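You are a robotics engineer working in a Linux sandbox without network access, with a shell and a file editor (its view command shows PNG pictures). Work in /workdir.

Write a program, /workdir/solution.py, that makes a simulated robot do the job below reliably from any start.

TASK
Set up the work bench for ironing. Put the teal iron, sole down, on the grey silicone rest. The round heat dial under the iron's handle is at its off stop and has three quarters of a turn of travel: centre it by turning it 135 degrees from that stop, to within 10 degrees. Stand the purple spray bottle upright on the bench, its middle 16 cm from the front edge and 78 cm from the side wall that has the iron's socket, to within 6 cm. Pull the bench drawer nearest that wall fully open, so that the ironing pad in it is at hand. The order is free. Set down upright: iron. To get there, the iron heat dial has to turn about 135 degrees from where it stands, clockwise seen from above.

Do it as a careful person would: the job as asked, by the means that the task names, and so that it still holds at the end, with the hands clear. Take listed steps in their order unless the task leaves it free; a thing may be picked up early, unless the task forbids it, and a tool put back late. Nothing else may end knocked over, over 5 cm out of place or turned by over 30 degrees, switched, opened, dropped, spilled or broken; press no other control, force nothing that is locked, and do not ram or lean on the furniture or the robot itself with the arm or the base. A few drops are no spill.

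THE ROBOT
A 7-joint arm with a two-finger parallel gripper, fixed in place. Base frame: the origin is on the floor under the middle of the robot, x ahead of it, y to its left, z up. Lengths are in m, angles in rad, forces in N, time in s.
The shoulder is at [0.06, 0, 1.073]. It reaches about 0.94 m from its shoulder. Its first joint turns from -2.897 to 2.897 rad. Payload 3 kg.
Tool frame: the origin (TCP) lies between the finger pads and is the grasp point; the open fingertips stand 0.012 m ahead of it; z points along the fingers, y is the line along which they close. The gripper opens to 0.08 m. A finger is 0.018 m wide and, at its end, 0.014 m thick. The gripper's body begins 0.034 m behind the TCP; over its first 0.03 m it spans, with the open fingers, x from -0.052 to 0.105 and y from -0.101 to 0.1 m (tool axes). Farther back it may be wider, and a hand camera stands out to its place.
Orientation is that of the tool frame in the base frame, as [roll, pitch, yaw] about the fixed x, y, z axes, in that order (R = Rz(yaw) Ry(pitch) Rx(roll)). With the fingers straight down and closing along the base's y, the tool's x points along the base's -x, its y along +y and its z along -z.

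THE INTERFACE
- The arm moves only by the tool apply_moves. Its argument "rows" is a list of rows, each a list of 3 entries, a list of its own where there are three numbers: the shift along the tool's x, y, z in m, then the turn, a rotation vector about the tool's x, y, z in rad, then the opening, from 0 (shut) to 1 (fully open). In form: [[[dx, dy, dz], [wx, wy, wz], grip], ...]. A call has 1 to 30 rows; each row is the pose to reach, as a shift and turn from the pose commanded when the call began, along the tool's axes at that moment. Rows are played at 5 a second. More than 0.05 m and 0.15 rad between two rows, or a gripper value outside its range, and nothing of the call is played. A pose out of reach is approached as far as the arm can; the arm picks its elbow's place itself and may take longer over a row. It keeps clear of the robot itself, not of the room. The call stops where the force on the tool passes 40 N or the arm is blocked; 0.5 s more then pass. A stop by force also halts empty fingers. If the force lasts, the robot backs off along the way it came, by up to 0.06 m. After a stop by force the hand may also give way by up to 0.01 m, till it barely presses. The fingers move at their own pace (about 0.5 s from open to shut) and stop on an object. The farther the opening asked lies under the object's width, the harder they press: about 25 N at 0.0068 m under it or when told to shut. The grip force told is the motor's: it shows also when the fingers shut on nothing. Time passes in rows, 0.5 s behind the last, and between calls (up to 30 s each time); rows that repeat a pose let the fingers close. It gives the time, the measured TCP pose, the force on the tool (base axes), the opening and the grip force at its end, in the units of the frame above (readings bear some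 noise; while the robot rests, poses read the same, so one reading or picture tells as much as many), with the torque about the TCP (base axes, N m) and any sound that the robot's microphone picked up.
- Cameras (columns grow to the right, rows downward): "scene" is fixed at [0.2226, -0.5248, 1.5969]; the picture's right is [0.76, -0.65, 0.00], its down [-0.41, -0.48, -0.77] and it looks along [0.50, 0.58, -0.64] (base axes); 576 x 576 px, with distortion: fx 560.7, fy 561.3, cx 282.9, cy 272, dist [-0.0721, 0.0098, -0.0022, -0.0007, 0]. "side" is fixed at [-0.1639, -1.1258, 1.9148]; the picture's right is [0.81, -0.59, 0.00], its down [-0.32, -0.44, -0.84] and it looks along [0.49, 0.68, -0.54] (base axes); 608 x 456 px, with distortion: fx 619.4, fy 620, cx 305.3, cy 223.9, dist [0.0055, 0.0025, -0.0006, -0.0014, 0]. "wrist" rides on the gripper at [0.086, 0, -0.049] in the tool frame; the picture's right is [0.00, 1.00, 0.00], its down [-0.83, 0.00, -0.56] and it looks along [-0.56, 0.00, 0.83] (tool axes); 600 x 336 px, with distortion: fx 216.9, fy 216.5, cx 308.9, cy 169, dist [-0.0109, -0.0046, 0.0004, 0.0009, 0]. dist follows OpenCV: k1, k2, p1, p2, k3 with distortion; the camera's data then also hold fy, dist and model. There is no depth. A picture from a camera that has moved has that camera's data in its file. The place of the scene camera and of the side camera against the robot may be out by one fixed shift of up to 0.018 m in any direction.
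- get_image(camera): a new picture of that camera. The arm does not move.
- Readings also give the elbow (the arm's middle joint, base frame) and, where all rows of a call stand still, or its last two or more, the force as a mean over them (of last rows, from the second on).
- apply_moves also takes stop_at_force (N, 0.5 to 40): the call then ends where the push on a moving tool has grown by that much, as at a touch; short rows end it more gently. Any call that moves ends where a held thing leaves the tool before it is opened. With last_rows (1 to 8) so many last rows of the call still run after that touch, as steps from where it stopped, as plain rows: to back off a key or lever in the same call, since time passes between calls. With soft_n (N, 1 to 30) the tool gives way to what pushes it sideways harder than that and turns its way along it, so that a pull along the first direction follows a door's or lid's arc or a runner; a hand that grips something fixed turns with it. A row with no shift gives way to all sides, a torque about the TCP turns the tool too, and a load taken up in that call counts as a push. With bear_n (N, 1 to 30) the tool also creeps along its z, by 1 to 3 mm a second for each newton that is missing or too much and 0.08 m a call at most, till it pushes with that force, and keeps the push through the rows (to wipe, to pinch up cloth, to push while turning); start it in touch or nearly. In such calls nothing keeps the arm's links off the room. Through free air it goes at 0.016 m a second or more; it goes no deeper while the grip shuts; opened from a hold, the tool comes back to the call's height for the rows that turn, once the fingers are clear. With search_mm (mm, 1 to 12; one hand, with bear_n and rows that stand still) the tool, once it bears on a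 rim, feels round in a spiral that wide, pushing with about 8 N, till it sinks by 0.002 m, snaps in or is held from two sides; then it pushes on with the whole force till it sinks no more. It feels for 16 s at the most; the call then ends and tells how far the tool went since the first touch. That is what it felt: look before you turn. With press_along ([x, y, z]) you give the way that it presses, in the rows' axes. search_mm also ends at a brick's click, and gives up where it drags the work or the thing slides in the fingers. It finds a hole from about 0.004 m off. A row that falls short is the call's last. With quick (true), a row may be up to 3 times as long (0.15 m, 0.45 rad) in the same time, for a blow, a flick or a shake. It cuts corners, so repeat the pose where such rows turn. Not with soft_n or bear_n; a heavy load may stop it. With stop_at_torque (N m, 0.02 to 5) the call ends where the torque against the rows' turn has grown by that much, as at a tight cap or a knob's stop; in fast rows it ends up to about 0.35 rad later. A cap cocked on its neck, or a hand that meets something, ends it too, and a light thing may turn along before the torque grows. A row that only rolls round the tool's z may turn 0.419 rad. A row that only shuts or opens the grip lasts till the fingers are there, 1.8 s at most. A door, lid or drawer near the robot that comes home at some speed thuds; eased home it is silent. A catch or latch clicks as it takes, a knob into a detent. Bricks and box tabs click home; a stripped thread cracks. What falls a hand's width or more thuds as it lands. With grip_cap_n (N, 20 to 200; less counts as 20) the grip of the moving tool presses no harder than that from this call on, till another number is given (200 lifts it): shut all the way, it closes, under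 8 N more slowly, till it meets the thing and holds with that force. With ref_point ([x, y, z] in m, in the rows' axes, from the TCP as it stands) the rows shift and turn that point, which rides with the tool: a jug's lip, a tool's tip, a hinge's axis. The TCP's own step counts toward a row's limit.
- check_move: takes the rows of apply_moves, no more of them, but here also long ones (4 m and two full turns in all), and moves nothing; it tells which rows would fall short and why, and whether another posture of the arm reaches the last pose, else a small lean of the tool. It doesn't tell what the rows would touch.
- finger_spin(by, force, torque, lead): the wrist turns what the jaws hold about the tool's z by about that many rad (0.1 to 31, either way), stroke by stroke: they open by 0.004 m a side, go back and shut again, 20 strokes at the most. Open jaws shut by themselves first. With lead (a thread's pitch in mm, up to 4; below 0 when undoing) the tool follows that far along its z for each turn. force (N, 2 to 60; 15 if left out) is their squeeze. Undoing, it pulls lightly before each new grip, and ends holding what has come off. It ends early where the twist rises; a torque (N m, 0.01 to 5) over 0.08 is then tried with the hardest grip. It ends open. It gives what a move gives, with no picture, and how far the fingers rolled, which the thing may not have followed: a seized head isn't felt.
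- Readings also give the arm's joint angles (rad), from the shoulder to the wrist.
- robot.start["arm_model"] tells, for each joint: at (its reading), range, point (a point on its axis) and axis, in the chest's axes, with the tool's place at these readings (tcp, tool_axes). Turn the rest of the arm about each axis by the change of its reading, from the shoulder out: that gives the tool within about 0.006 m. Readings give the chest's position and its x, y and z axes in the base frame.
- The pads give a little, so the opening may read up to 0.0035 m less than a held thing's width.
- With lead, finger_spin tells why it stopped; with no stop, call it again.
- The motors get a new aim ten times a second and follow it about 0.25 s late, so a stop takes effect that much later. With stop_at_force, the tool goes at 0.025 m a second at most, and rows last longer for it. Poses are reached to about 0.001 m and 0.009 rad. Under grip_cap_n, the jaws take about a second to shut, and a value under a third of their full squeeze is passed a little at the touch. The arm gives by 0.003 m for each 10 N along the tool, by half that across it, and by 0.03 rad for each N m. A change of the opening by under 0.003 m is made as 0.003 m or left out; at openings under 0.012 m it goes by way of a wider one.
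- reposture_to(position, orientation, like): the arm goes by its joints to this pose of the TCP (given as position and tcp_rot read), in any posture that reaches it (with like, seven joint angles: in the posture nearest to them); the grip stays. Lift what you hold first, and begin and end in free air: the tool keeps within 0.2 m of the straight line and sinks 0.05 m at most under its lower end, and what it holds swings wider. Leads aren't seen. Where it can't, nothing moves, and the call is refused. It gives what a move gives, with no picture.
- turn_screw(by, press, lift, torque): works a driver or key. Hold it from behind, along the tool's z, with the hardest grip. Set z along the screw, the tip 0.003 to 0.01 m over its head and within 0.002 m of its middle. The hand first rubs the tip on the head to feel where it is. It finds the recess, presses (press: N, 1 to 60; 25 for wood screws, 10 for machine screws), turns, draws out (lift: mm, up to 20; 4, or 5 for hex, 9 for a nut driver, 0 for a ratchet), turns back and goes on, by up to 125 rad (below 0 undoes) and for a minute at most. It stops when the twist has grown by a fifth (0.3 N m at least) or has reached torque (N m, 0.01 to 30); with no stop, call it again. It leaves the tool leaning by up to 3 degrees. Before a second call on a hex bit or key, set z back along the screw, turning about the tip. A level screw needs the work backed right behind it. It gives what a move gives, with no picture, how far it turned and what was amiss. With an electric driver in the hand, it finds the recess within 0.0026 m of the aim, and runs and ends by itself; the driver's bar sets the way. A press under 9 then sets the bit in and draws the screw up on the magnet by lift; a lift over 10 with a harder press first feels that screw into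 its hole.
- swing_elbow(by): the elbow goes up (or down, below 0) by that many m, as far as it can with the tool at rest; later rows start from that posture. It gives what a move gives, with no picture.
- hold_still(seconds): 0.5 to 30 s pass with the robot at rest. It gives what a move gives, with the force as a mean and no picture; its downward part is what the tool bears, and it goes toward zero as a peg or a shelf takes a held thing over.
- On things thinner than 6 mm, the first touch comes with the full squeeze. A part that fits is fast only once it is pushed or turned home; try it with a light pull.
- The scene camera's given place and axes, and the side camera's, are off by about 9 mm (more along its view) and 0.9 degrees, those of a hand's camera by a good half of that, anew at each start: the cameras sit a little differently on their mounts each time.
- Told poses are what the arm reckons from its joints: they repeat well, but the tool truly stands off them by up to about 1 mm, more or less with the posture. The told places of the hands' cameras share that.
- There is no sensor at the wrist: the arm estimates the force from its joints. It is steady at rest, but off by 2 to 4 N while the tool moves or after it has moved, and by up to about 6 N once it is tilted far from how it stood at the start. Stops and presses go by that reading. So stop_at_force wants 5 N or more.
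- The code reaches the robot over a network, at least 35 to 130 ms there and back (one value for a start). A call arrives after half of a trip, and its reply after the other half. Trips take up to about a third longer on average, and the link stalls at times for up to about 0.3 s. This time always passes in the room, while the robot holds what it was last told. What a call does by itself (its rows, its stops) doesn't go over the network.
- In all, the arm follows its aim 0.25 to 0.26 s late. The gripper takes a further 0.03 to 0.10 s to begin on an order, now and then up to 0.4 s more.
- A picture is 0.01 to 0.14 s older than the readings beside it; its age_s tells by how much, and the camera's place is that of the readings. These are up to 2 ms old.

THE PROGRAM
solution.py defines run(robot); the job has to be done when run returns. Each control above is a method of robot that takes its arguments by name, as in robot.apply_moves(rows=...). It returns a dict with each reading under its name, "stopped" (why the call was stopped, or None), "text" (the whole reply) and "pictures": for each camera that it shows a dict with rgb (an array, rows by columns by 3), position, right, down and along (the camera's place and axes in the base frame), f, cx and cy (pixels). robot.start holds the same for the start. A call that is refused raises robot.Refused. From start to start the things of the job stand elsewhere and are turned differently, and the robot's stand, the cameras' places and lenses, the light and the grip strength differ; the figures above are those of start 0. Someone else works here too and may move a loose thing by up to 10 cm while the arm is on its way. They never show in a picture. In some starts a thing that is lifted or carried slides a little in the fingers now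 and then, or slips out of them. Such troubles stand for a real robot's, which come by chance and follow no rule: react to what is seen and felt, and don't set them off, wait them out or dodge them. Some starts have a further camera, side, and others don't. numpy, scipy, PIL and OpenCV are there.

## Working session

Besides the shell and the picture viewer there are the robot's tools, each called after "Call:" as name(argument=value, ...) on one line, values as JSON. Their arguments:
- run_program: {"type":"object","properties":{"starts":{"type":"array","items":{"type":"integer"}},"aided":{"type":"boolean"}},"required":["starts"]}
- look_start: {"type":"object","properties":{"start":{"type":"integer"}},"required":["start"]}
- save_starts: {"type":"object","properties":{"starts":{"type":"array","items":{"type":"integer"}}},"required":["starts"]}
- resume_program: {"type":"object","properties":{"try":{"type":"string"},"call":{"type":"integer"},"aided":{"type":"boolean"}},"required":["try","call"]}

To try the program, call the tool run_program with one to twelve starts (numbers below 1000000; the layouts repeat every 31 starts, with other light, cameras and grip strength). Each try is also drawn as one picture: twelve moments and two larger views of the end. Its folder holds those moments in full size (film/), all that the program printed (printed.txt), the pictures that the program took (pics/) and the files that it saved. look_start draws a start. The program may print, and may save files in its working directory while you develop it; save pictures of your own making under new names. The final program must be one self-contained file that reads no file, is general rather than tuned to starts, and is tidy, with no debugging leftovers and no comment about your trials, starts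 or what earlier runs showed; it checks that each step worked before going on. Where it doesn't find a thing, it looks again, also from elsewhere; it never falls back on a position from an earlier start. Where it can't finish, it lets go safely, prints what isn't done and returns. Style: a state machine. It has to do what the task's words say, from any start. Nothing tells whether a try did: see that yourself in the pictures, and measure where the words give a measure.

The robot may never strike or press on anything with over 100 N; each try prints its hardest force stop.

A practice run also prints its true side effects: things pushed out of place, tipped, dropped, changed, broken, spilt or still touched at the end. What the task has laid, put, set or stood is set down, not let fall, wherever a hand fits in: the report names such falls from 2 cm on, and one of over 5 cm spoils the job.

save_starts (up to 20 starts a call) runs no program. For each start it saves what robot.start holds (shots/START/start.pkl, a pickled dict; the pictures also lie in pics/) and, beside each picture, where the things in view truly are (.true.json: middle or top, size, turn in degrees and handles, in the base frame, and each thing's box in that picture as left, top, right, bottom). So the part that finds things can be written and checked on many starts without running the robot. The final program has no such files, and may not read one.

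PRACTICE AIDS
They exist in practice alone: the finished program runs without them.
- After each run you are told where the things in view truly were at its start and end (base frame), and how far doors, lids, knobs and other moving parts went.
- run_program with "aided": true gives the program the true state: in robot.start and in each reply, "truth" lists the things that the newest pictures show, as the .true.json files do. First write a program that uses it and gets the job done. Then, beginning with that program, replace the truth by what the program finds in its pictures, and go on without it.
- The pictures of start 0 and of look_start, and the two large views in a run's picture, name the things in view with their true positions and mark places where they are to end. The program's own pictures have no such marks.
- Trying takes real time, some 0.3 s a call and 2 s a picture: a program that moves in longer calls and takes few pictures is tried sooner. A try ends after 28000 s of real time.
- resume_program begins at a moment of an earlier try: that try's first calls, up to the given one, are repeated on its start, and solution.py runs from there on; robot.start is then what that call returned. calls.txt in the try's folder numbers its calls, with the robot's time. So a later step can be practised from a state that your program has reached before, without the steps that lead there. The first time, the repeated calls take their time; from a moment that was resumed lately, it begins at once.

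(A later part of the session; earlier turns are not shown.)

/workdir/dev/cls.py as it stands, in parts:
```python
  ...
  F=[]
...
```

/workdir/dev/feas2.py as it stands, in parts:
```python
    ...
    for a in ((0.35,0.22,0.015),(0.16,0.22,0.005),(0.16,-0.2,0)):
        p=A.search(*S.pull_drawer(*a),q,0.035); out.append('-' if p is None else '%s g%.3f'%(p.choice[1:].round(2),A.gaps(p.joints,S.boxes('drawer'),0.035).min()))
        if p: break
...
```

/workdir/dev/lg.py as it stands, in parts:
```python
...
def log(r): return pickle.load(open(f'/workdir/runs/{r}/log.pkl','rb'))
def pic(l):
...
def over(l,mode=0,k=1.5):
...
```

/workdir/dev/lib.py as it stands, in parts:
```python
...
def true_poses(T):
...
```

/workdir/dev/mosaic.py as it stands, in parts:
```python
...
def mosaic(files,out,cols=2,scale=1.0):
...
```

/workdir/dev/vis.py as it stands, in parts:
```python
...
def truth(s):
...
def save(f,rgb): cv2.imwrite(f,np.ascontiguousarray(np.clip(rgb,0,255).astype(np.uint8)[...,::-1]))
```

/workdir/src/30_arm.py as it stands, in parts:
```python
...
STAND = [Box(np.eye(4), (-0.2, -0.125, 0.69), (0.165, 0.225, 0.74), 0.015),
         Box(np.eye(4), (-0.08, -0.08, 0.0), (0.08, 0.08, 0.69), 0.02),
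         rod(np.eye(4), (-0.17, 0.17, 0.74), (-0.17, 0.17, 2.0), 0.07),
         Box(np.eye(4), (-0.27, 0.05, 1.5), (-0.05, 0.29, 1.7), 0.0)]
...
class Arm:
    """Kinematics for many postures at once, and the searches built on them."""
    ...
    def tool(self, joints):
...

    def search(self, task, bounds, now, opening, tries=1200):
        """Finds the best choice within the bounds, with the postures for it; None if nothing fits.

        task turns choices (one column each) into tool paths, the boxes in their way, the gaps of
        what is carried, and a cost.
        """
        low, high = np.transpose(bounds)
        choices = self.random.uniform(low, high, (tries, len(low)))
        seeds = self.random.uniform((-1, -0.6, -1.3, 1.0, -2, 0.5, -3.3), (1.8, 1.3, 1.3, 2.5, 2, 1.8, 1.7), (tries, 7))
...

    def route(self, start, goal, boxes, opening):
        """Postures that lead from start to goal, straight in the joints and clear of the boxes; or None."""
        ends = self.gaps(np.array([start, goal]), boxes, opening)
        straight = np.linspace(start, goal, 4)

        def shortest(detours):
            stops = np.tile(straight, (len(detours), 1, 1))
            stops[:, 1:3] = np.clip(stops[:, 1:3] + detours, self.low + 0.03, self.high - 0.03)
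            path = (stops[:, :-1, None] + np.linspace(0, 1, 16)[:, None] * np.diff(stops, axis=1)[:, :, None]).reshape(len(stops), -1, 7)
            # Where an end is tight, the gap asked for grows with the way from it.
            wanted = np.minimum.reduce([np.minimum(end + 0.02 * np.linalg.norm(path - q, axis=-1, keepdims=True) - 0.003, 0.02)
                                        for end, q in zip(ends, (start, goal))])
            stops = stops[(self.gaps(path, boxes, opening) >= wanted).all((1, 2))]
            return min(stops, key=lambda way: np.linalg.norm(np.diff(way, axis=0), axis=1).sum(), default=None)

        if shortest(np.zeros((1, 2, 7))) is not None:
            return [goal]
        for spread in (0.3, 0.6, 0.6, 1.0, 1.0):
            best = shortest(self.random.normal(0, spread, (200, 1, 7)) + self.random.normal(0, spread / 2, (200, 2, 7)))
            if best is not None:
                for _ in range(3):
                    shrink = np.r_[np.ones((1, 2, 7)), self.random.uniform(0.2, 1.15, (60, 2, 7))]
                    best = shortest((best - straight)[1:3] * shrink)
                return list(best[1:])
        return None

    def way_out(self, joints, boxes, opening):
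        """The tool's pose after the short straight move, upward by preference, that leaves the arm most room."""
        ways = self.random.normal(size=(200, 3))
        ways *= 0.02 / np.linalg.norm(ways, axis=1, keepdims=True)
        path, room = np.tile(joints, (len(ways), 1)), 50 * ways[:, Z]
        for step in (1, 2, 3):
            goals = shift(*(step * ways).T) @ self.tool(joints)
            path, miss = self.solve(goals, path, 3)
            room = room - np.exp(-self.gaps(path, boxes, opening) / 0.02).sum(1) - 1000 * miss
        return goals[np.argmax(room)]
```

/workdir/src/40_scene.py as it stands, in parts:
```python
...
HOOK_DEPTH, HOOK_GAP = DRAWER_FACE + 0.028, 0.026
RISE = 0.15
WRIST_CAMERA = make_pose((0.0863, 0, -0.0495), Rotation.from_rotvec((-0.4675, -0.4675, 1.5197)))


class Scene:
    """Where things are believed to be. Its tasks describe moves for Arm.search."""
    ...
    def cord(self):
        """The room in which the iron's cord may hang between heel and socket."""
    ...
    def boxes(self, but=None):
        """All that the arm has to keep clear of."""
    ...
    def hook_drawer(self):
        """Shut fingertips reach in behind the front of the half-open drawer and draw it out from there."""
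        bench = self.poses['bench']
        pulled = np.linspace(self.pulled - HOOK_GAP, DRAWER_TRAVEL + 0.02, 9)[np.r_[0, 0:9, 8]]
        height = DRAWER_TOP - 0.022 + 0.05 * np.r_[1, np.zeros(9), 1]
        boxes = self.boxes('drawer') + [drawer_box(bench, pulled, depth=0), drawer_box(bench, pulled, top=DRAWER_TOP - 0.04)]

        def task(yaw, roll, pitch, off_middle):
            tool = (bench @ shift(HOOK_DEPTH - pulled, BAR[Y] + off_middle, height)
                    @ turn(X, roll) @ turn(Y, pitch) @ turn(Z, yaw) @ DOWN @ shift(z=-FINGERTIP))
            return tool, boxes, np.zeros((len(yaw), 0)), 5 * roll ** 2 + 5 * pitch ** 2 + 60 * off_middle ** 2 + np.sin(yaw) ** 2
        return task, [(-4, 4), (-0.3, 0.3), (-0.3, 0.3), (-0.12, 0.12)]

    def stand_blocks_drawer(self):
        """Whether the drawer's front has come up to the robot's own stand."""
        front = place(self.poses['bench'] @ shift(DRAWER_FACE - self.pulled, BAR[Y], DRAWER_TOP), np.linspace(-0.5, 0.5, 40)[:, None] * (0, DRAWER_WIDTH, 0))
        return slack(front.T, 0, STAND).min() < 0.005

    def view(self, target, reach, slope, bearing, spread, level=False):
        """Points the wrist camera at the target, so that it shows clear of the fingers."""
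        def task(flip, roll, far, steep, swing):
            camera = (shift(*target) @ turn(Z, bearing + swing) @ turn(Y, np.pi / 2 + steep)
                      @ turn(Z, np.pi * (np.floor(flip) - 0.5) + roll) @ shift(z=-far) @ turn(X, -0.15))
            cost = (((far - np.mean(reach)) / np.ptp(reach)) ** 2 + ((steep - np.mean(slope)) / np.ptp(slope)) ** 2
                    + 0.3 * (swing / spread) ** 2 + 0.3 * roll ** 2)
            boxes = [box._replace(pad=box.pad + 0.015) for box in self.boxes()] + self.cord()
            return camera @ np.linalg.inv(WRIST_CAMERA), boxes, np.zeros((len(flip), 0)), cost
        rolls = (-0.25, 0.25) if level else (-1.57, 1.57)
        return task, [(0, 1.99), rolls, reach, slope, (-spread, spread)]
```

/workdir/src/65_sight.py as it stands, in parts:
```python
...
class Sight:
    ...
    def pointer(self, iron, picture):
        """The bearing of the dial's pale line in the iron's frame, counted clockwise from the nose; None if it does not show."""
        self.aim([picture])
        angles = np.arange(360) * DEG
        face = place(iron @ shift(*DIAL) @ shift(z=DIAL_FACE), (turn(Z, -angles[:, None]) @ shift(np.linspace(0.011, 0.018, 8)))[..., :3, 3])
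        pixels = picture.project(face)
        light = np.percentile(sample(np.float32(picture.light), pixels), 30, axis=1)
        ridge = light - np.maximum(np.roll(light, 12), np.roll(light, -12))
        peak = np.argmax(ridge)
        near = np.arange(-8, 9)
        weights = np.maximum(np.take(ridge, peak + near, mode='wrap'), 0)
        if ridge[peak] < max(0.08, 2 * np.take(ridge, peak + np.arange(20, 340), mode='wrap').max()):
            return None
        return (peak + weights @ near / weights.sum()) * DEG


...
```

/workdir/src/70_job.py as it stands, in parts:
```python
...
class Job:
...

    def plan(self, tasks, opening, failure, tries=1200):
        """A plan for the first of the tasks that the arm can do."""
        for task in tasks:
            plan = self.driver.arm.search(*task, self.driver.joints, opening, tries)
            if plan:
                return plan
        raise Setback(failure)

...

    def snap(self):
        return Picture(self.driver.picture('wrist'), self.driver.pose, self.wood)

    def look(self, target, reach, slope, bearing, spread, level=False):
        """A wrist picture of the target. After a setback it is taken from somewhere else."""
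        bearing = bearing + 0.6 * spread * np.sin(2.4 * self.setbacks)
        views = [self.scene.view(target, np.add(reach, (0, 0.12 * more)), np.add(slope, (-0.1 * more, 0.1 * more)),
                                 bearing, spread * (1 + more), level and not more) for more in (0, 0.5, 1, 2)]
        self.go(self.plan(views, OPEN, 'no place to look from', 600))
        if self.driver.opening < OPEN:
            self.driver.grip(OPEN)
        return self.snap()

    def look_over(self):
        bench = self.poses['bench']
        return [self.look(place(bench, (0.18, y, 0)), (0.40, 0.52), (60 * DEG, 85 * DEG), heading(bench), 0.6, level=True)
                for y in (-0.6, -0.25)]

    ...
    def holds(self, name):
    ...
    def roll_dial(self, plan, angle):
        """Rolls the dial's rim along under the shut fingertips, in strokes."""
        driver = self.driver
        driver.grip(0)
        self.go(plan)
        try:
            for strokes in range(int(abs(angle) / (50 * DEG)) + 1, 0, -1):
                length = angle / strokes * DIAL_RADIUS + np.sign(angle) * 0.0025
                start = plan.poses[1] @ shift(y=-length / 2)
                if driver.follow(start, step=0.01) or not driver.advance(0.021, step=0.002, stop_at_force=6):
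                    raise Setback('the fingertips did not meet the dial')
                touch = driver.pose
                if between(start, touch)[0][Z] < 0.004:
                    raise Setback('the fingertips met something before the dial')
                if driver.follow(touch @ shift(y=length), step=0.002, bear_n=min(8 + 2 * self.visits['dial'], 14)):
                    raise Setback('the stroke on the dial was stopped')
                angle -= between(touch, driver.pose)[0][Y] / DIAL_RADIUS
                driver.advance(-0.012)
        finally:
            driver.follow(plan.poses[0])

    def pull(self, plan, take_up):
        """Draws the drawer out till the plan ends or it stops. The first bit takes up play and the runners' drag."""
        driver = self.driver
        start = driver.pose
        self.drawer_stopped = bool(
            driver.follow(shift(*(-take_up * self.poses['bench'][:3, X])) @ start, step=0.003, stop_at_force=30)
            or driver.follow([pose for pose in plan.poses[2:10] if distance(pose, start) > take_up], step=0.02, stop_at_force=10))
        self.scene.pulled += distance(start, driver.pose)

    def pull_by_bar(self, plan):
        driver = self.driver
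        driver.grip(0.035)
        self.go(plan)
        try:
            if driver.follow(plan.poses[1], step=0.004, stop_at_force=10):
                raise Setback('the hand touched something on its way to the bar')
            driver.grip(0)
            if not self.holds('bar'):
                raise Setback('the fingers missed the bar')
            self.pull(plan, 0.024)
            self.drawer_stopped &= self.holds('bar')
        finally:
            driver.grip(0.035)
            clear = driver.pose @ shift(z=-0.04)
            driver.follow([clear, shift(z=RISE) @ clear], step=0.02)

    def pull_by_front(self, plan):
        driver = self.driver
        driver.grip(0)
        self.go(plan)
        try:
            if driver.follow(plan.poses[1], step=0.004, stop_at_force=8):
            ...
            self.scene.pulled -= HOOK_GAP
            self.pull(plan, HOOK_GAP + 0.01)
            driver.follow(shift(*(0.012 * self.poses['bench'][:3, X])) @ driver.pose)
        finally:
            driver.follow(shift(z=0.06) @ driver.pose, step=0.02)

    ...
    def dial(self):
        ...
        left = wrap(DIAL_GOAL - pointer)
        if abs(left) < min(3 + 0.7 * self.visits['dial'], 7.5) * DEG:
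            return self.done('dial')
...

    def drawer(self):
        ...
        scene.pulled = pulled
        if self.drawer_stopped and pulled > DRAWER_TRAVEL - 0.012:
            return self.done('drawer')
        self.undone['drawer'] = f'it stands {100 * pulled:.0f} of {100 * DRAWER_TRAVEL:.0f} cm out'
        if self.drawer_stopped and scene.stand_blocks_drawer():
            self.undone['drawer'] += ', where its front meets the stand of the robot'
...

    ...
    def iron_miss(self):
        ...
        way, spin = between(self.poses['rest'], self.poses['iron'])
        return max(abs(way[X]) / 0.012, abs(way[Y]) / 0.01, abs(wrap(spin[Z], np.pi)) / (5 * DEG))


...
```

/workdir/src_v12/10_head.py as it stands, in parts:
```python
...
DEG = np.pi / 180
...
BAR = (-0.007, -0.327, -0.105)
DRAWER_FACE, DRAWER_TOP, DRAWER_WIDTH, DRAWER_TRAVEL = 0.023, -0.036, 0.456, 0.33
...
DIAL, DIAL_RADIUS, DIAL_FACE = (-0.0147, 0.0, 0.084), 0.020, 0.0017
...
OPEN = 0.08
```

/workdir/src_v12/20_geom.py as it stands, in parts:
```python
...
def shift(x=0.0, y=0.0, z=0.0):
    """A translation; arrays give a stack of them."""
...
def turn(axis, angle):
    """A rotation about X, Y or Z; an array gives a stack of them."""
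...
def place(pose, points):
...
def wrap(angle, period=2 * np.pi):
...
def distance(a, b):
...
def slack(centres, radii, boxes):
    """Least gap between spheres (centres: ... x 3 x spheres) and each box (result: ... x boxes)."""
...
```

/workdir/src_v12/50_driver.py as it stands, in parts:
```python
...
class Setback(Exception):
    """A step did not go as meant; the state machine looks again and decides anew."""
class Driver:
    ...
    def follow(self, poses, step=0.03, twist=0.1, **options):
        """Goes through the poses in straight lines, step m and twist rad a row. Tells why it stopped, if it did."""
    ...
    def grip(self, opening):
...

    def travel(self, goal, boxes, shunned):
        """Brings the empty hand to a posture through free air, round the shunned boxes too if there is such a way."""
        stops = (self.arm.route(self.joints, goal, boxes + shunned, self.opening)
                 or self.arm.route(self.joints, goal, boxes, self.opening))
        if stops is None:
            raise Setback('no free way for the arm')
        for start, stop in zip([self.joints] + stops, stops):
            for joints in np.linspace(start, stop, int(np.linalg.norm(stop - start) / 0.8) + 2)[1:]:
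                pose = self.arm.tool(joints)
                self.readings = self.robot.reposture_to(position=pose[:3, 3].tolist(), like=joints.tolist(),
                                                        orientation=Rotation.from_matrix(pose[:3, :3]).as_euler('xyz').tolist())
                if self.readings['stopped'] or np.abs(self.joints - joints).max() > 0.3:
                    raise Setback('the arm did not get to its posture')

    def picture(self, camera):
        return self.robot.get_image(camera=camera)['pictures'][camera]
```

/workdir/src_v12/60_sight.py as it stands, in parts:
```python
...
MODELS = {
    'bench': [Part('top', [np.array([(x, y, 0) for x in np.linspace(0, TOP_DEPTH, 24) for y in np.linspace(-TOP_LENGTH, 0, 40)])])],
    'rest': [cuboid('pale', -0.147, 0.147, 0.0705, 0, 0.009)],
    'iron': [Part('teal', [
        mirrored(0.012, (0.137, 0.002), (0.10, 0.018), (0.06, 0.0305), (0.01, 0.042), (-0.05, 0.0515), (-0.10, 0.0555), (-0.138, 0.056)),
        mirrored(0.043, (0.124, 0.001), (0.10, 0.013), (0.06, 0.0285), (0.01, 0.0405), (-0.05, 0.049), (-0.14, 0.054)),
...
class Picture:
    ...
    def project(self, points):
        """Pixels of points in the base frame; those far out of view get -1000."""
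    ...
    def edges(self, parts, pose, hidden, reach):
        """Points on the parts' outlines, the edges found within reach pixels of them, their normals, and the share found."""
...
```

```bash
cd /workdir/dev; cat > zd.py <<'E'
from lg import *
F=[]
for r in sys.argv[1:]:
    L=log(r); idx=[i for i,l in enumerate(L) if l['tag']=='dial']
    i=idx[0]; l=dict(L[i]); l['poses']=L[i+1]['poses']; l['mount']=L[i+1]['mount']
    im=over(l,0,3); p,S=pic(l); c=p.project(place(l['poses']['iron'],[DIAL]))[0]*3
    x,y=int(np.clip(c[0]-500,0,800)),int(np.clip(c[1]-280,0,1008-560)); f=f'/tmp/zd{r}.png'; V.save(f,im[y:y+560,x:x+1000]); F.append(f)
os.system('python3 mosaic.py 2 0.85 '+' '.join(F))
E
python3 zd.py 014_start130 014_start100 014_start136 014_start135
```

```text
(no output)
```

View /tmp/m.png

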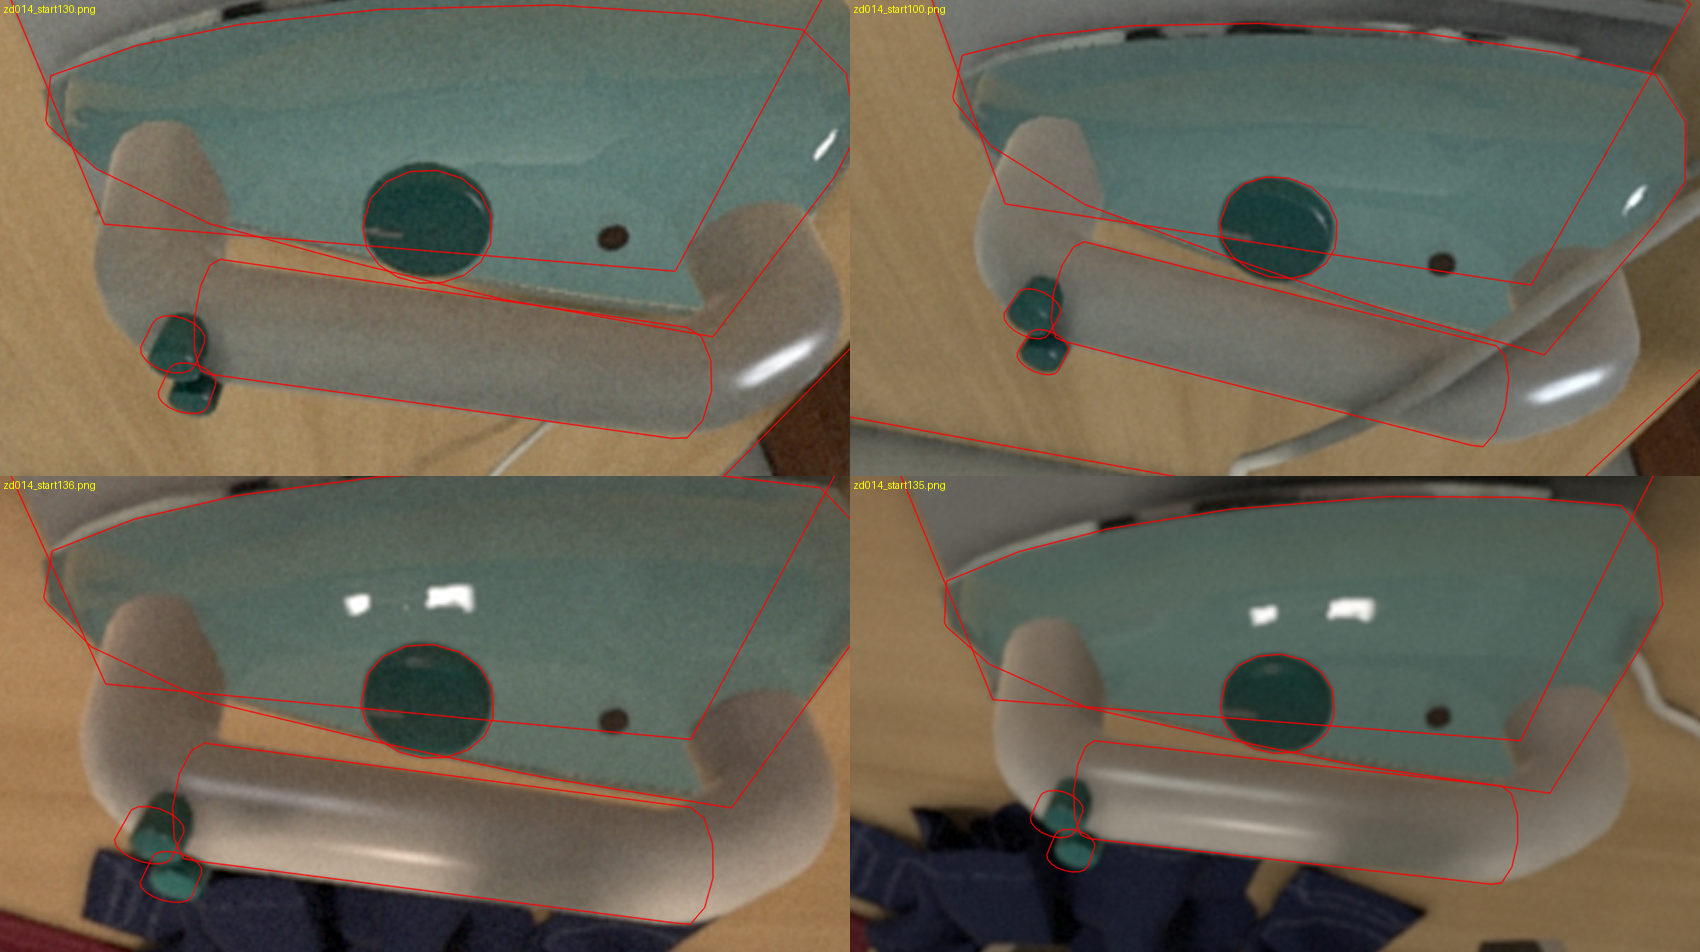

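```bash
cd /workdir; cat > dev/ed.py <<'E'
def sub(f,a,b,n=1):
    f='/workdir/src/'+f; s=open(f).read(); assert s.count(a)>=1,(f,a); assert n!=1 or s.count(a)==1,(f,a,s.count(a)); open(f,'w').write(s.replace(a,b))
def cut(f,a,b,new):
    f='/workdir/src/'+f; s=open(f).read(); i=s.index(a); j=s.index(b,i) if b else len(s); open(f,'w').write(s[:i]+new+s[j:])
E
cd dev; cat > t_ptr.py <<'E'
from lg import *
TRUE={121:141.1,117:131.8,100:133.7,109:136.5,93:132.3,125:132.7,128:134.9,130:137.3,135:138.5,136:140.9,139:132.7,138:134.6}
import glob
E=[]
for d in sorted(glob.glob('/workdir/runs/01[124]_*')):
    r=d.split('/')[-1]; L=log(r); idx=[i for i,l in enumerate(L) if l['tag']=='dial']
    if not idx: continue
    out=[]
    for i,t in ((idx[0],0),(idx[-1],TRUE.get(int(r.split('start')[1])) if r[:3]=='014' else None)):
        if t is None: continue
        l=dict(L[i]); l['mount']=L[i+1]['mount']; p,S=pic(l); a=S.pointer(L[i+1]['poses']['iron'],p)
        out.append(round(wrap(a-t*DEG)/DEG,1) if a is not None else np.nan)
    print(r[-6:],*out,end=' | '); E.append(out+[np.nan]*(2-len(out)))
E=np.array(E); print('\nmean',np.nanmean(E,0),'sd',np.nanstd(E,0),'max',np.nanmax(abs(E),0),'diff sd',np.nanstd(E[:,1]-E[:,0]))
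E
python3 t_ptr.py; python3 - <<'E'
from ed import *
cut('65_sight.py',"        angles = np.arange(360) * DEG","        light = np.percentile","""        rim = picture.edges(MODELS['iron'][1:3], iron, 0, 5, only='dial')[0]
        if len(rim) < 8:
            return None
        # The dial's own outline tells its middle better than the whole iron does.
        misses = ((rim[:, 3:5] - picture.project(place(iron, rim[:, :3]))) * rim[:, 5:]).sum(1)
        offset = least_squares(lambda v: rim[:, 5:] @ v[:2] + v[2] - misses, np.zeros(3), loss='soft_l1', f_scale=0.3).x[:2]
        spokes = turn(Z, -np.arange(360)[:, None] * DEG) @ shift(np.linspace(0.011, 0.018, 8), 0, DIAL_FACE)
        pixels = picture.project(place(iron @ shift(*DIAL), spokes[..., :3, 3])) + offset
""")
sub('65_sight.py',"picture.edges(MODELS['iron'][1:3], iron, 0, 5, only='dial')[0]","picture.edges([MODELS['iron'][1], MODELS['iron'][2]._replace(colour=None)], iron, 0, 5)[0]")
E
python3 t_ptr.py
```

```text
tart62 1.2 | tart64 1.3 | tart65 1.6 | tart67 0.9 | tart69 0.1 | tart70 -1.5 | art100 -0.0 | art103 0.2 | art106 -0.3 | art110 -1.2 | art112 -0.5 | art114 0.8 | art117 0.2 | art118 -1.1 | art120 0.1 | art121 0.4 | tart93 0.4 | art100 -4.5 -2.9 | art109 0.2 -0.4 | art117 -0.5 -0.7 | art121 -0.2 -0.6 | art125 0.9 -2.7 | art128 -0.0 -1.9 | art130 6.3 -1.3 | art135 2.5 -1.8 | art136 1.1 -3.8 | art138 1.5 -1.2 | art139 0.5 -0.4 | tart93 1.4 -1.2 | 
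mean [ 0.407 -1.575] sd [1.671 1.039] max [6.3 3.8] diff sd 2.398075038210625
tart62 -0.6 | tart64 1.9 | tart65 1.7 | tart67 1.1 | tart69 1.4 | tart70 -0.3 | art100 -0.5 | art103 0.1 | art106 -1.8 | art110 -0.6 | art112 -0.8 | art114 1.6 | art117 1.0 | art118 -1.1 | art120 -0.2 | art121 0.0 | tart93 -0.2 | art100 -0.9 -3.1 | art109 -0.5 0.4 | art117 0.2 -0.2 | art121 -0.1 0.7 | art125 2.1 -0.0 | art128 0.6 -1.4 | art130 -5.0 0.2 | art135 -0.3 1.1 | art136 -1.5 -0.6 | art138 2.2 -0.7 | art139 1.3 -0.5 | tart93 0.4 0.3 | 
mean [ 0.041 -0.317] sd [1.43  1.061] max [5.  3.1] diff sd 2.1581080963555914
```

```bash
cd /workdir/dev; python3 - <<'E'
from ed import *
cut('30_arm.py',"    def route(","    def way_out",'''    def route(self, start, goal, boxes, opening):
        """Postures that lead from start to goal, straight in the joints and clear of the boxes; or None."""
        ends = self.gaps(np.array([start, goal]), boxes, opening)
        straight = np.linspace(start, goal, 5)
        bulges = np.array([(0, 0.7, 1, 0.7, 0), (0, 1, 0, 0, 0), (0, 0, 1, 0, 0), (0, 0, 0, 1, 0)]).T

        def judge(ways):
            """How far each way cuts into the room that it should leave, and its cost."""
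            legs = np.diff(ways, axis=1)
            path = (ways[:, :-1, None] + np.linspace(0, 1, 14)[:, None] * legs[:, :, None]).reshape(len(ways), -1, 7)
            # Where an end is tight, the gap asked for grows with the way from it.
            wanted = np.minimum(*(end - 0.003 + 0.01 * np.linalg.norm(path - q, axis=-1, keepdims=True)
                                  for end, q in zip(ends, (start, goal))))
            fault = np.maximum(np.minimum(wanted, 0.02) - self.gaps(path, boxes, opening), 0).sum((1, 2))
            return fault, 100 * fault + 5 * (fault > 0) + np.sqrt((legs ** 2).sum((1, 2)))

        if judge(straight[None])[0] == 0:
            return [goal]
        for reach in (0.35, 0.7, 1.0):
            best = straight[None]
            for spread in reach * 0.75 ** np.arange(10):
                ways = np.resize(best, (90, 5, 7)) + bulges @ self.random.normal(0, spread / 2, (90, 4, 7))
                ways[:, 1:-1] = np.clip(ways[:, 1:-1], self.low + 0.03, self.high - 0.03)
                ways = np.r_[ways, best, (best + straight) / 2]
                fault, cost = judge(ways)
                best = ways[np.argsort(cost)[:6]]
            if fault[cost.argmin()] == 0:
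                return list(best[0, 1:])
        return None

''')
cut('40_scene.py',"    def stand_blocks_drawer","    def view",'''    def drawer_room(self):
        """How far the drawer can come out before its front nears the robot's own stand."""
        pulled = np.arange(0, 0.5, 0.005)
        front = shift(DRAWER_FACE - pulled[:, None], BAR[Y] + np.linspace(-0.5, 0.5, 40) * DRAWER_WIDTH, DRAWER_TOP)
        gaps = slack((self.poses['bench'] @ front)[..., :3, 3].swapaxes(1, 2), 0, STAND).min(1)
        return np.min(pulled[gaps < 0.005], initial=np.inf)

''')
cut('70_job.py',"    def pull(self","    def pull_by_bar",'''    def pull(self, plan):
        """Draws the drawer out till the plan ends or it stops, slowly where its stop is near."""
        driver, scene = self.driver, self.scene
        start, unloaded = driver.pose, np.array(driver.readings['contact_force'])
        poses = plan.poses[PULL]
        brisk = scene.pulled + distance(poses, start) < min(DRAWER_TRAVEL, scene.drawer_room()) - 0.01
        self.drawer_stopped = False
        for part, step in ((poses[brisk], 0.02), (poses[~brisk], 0.002)):
            load = np.linalg.norm(driver.readings['contact_force'] - unloaded)
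            if len(part) and driver.follow(part, step=step, stop_at_force=max(30 - load, 8)):
                self.drawer_stopped = True
                break
        scene.pulled += distance(start, driver.pose)

''')
sub('70_job.py',"self.pull(plan, 0.024)\n            self.drawer_stopped &= self.holds('bar')","self.pull(plan)")
sub('70_job.py',"self.pull(plan, HOOK_GAP + 0.01)","self.pull(plan)")
sub('70_job.py',"if self.drawer_stopped and scene.stand_blocks_drawer():","if self.drawer_stopped and pulled > scene.drawer_room():")
sub('70_job.py',"np.sign(angle) * 0.0025","np.sign(angle) * 0.0022")
sub('70_job.py',"min(3 + 0.7 * self.visits['dial'], 7.5) * DEG","min(4 + 0.4 * self.visits['dial'], 6.5) * DEG")
sub('70_job.py',"/ (5 * DEG))","/ (4 * DEG))")
sub('40_scene.py',"RISE = 0.15\n","RISE = 0.15\nPULL = slice(2, 10)  # those poses of a drawer plan that draw it out\n")
sub('70_job.py',"driver.follow(shift(z=0.06) @ driver.pose, step=0.02)","driver.follow(shift(z=0.08) @ driver.pose, step=0.02)")
sub('40_scene.py',"DRAWER_TOP - 0.022 + 0.05 * np.r_[1, np.zeros(9), 1]","DRAWER_TOP - 0.022 + np.r_[0.05, np.zeros(9), 0.08]")
E
cat > t_route.py <<'E'
from lib import *
import re,time,glob,pickle,sys
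n=0
for d in sorted(glob.glob('/workdir/runs/01[24]_*')):
    s=int(d.split('start')[1]); A=Arm(V.start(s%31)); L=pickle.load(open(d+'/log.pkl','rb')); k=0; seen=set(); lines=open(d+'/out.txt').read().split('\n')
    for i,l in enumerate(lines):
        if '  pic ' in l: k=int(l.split()[-1])
        if 'route None' in l and 'route None' in lines[i-1] and len(seen)<3 and k<len(L):
            a,b=[np.array(x.split(),float) for x in re.findall(r'\[(.*?)\]',l)]
            if tuple(a) in seen: continue
            seen.add(tuple(a)); S=Scene(); S.poses=L[k]['poses']; S.pulled=L[k]['pulled']; t=time.time(); r=A.route(a,b,S.boxes(),0.035)
            print(d[-12:],'%.2f'%S.pulled,r and (len(r),'%.1f/%.1f'%(np.linalg.norm(np.diff([a]+r,axis=0),axis=1).sum(),np.linalg.norm(a-b))),'%.1fs'%(time.time()-t),A.gaps(np.array([a,b]),S.boxes(),0.035).min(1))
for s in (0,1,4,6,11,16,21,28):
    S=Scene(); S.poses.update(true_poses(V.truth(s))); print(s,S.drawer_room(),end='; ')
E
python3 t_route.py
```

```text
012_start100 0.33 None 3.2s [0.033 0.029]
012_start100 0.33 None 3.1s [0.086 0.024]
014_start100 0.33 None 2.9s [0.035 0.021]
014_start109 0.29 (4, '3.8/2.4') 1.0s [0.006 0.029]
014_start109 0.29 (4, '6.2/2.2') 2.1s [0.046 0.041]
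014_start109 0.29 (4, '5.4/2.3') 2.0s [0.071 0.035]
014_start117 0.33 (4, '4.4/2.2') 1.0s [0.024 0.168]
0 0.46; 1 0.26; 4 0.19; 6 0.16; 11 0.29; 16 0.27; 21 inf; 28 0.37; 
```

```bash
cd /workdir/dev; python3 - <<'E'
from ed import *
sub('70_job.py',"""                raise Setback('the fingers missed the bar')
            self.pull(plan)
""","""                raise Setback('the fingers missed the bar')
            self.pull(plan)
            self.drawer_stopped &= self.holds('bar')
""")
sub('70_job.py',"if self.drawer_stopped and pulled > DRAWER_TRAVEL - 0.012:","if pulled > DRAWER_TRAVEL - (0.012 if self.drawer_stopped else 0.003):")
cut('70_job.py',"        views = [self.scene.view","    def look_over",'''        for more in (0, 0.25, 0.5, 1, 1.5, 2):
            view = self.scene.view(target, np.add(reach, (0, 0.12 * more)), np.add(slope, (-0.1 * more, 0.1 * more)),
                                   bearing, spread * (1 + more), level and more < 0.5)
            plan = self.driver.arm.search(*view, self.driver.joints, OPEN, 600)
            if plan and self.driver.travel(plan.joints[0], self.scene.boxes(), self.scene.cord()):
                if self.driver.opening < OPEN:
                    self.driver.grip(OPEN)
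                return self.snap()
        raise Setback('no place to look from')

''')
cut('70_job.py',"    def plan(self","    def snap",'''    def plan(self, tasks, opening, failure):
        """A plan for the first of the tasks that the arm can do."""
        for task in tasks:
            plan = self.driver.arm.search(*task, self.driver.joints, opening, 1200)
            if plan:
                return plan
        raise Setback(failure)

    def go(self, plan):
        if not self.driver.travel(plan.joints[0], self.scene.boxes(), self.scene.cord()):
            raise Setback('the arm found no free way')

''')
cut('50_driver.py',"    def travel","    def picture",'''    def travel(self, goal, boxes, shunned):
        """Brings the empty hand to a posture through free air, if it can also round the shunned boxes.

        Tells whether it got there.
        """
        stops = (self.arm.route(self.joints, goal, boxes + shunned, self.opening)
                 or self.arm.route(self.joints, goal, boxes, self.opening))
        if stops is None:
            return False
        for start, stop in zip([self.joints] + stops, stops):
            for joints in np.linspace(start, stop, int(np.linalg.norm(stop - start) / 0.8) + 2)[1:]:
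                pose = self.arm.tool(joints)
                angles = Rotation.from_matrix(pose[:3, :3]).as_euler('xyz')
                self.readings = self.robot.reposture_to(position=pose[:3, 3].tolist(), orientation=angles.tolist(),
                                                        like=joints.tolist())
                if self.readings['stopped']:
                    raise Setback('the arm was stopped on its way')
                if np.abs(self.joints - joints).max() > 0.3:
                    return False
        return True

''')
sub('30_arm.py',"def search(self, task, bounds, now, opening, tries=1200):","def search(self, task, bounds, now, opening, tries):")
E
sed -i 's/q,0.035)/q,0.035,1200)/; s/q,0)/q,0,1200)/' feas2.py; cd ..; ./mk.sh
```

```text
1268 solution.py
```

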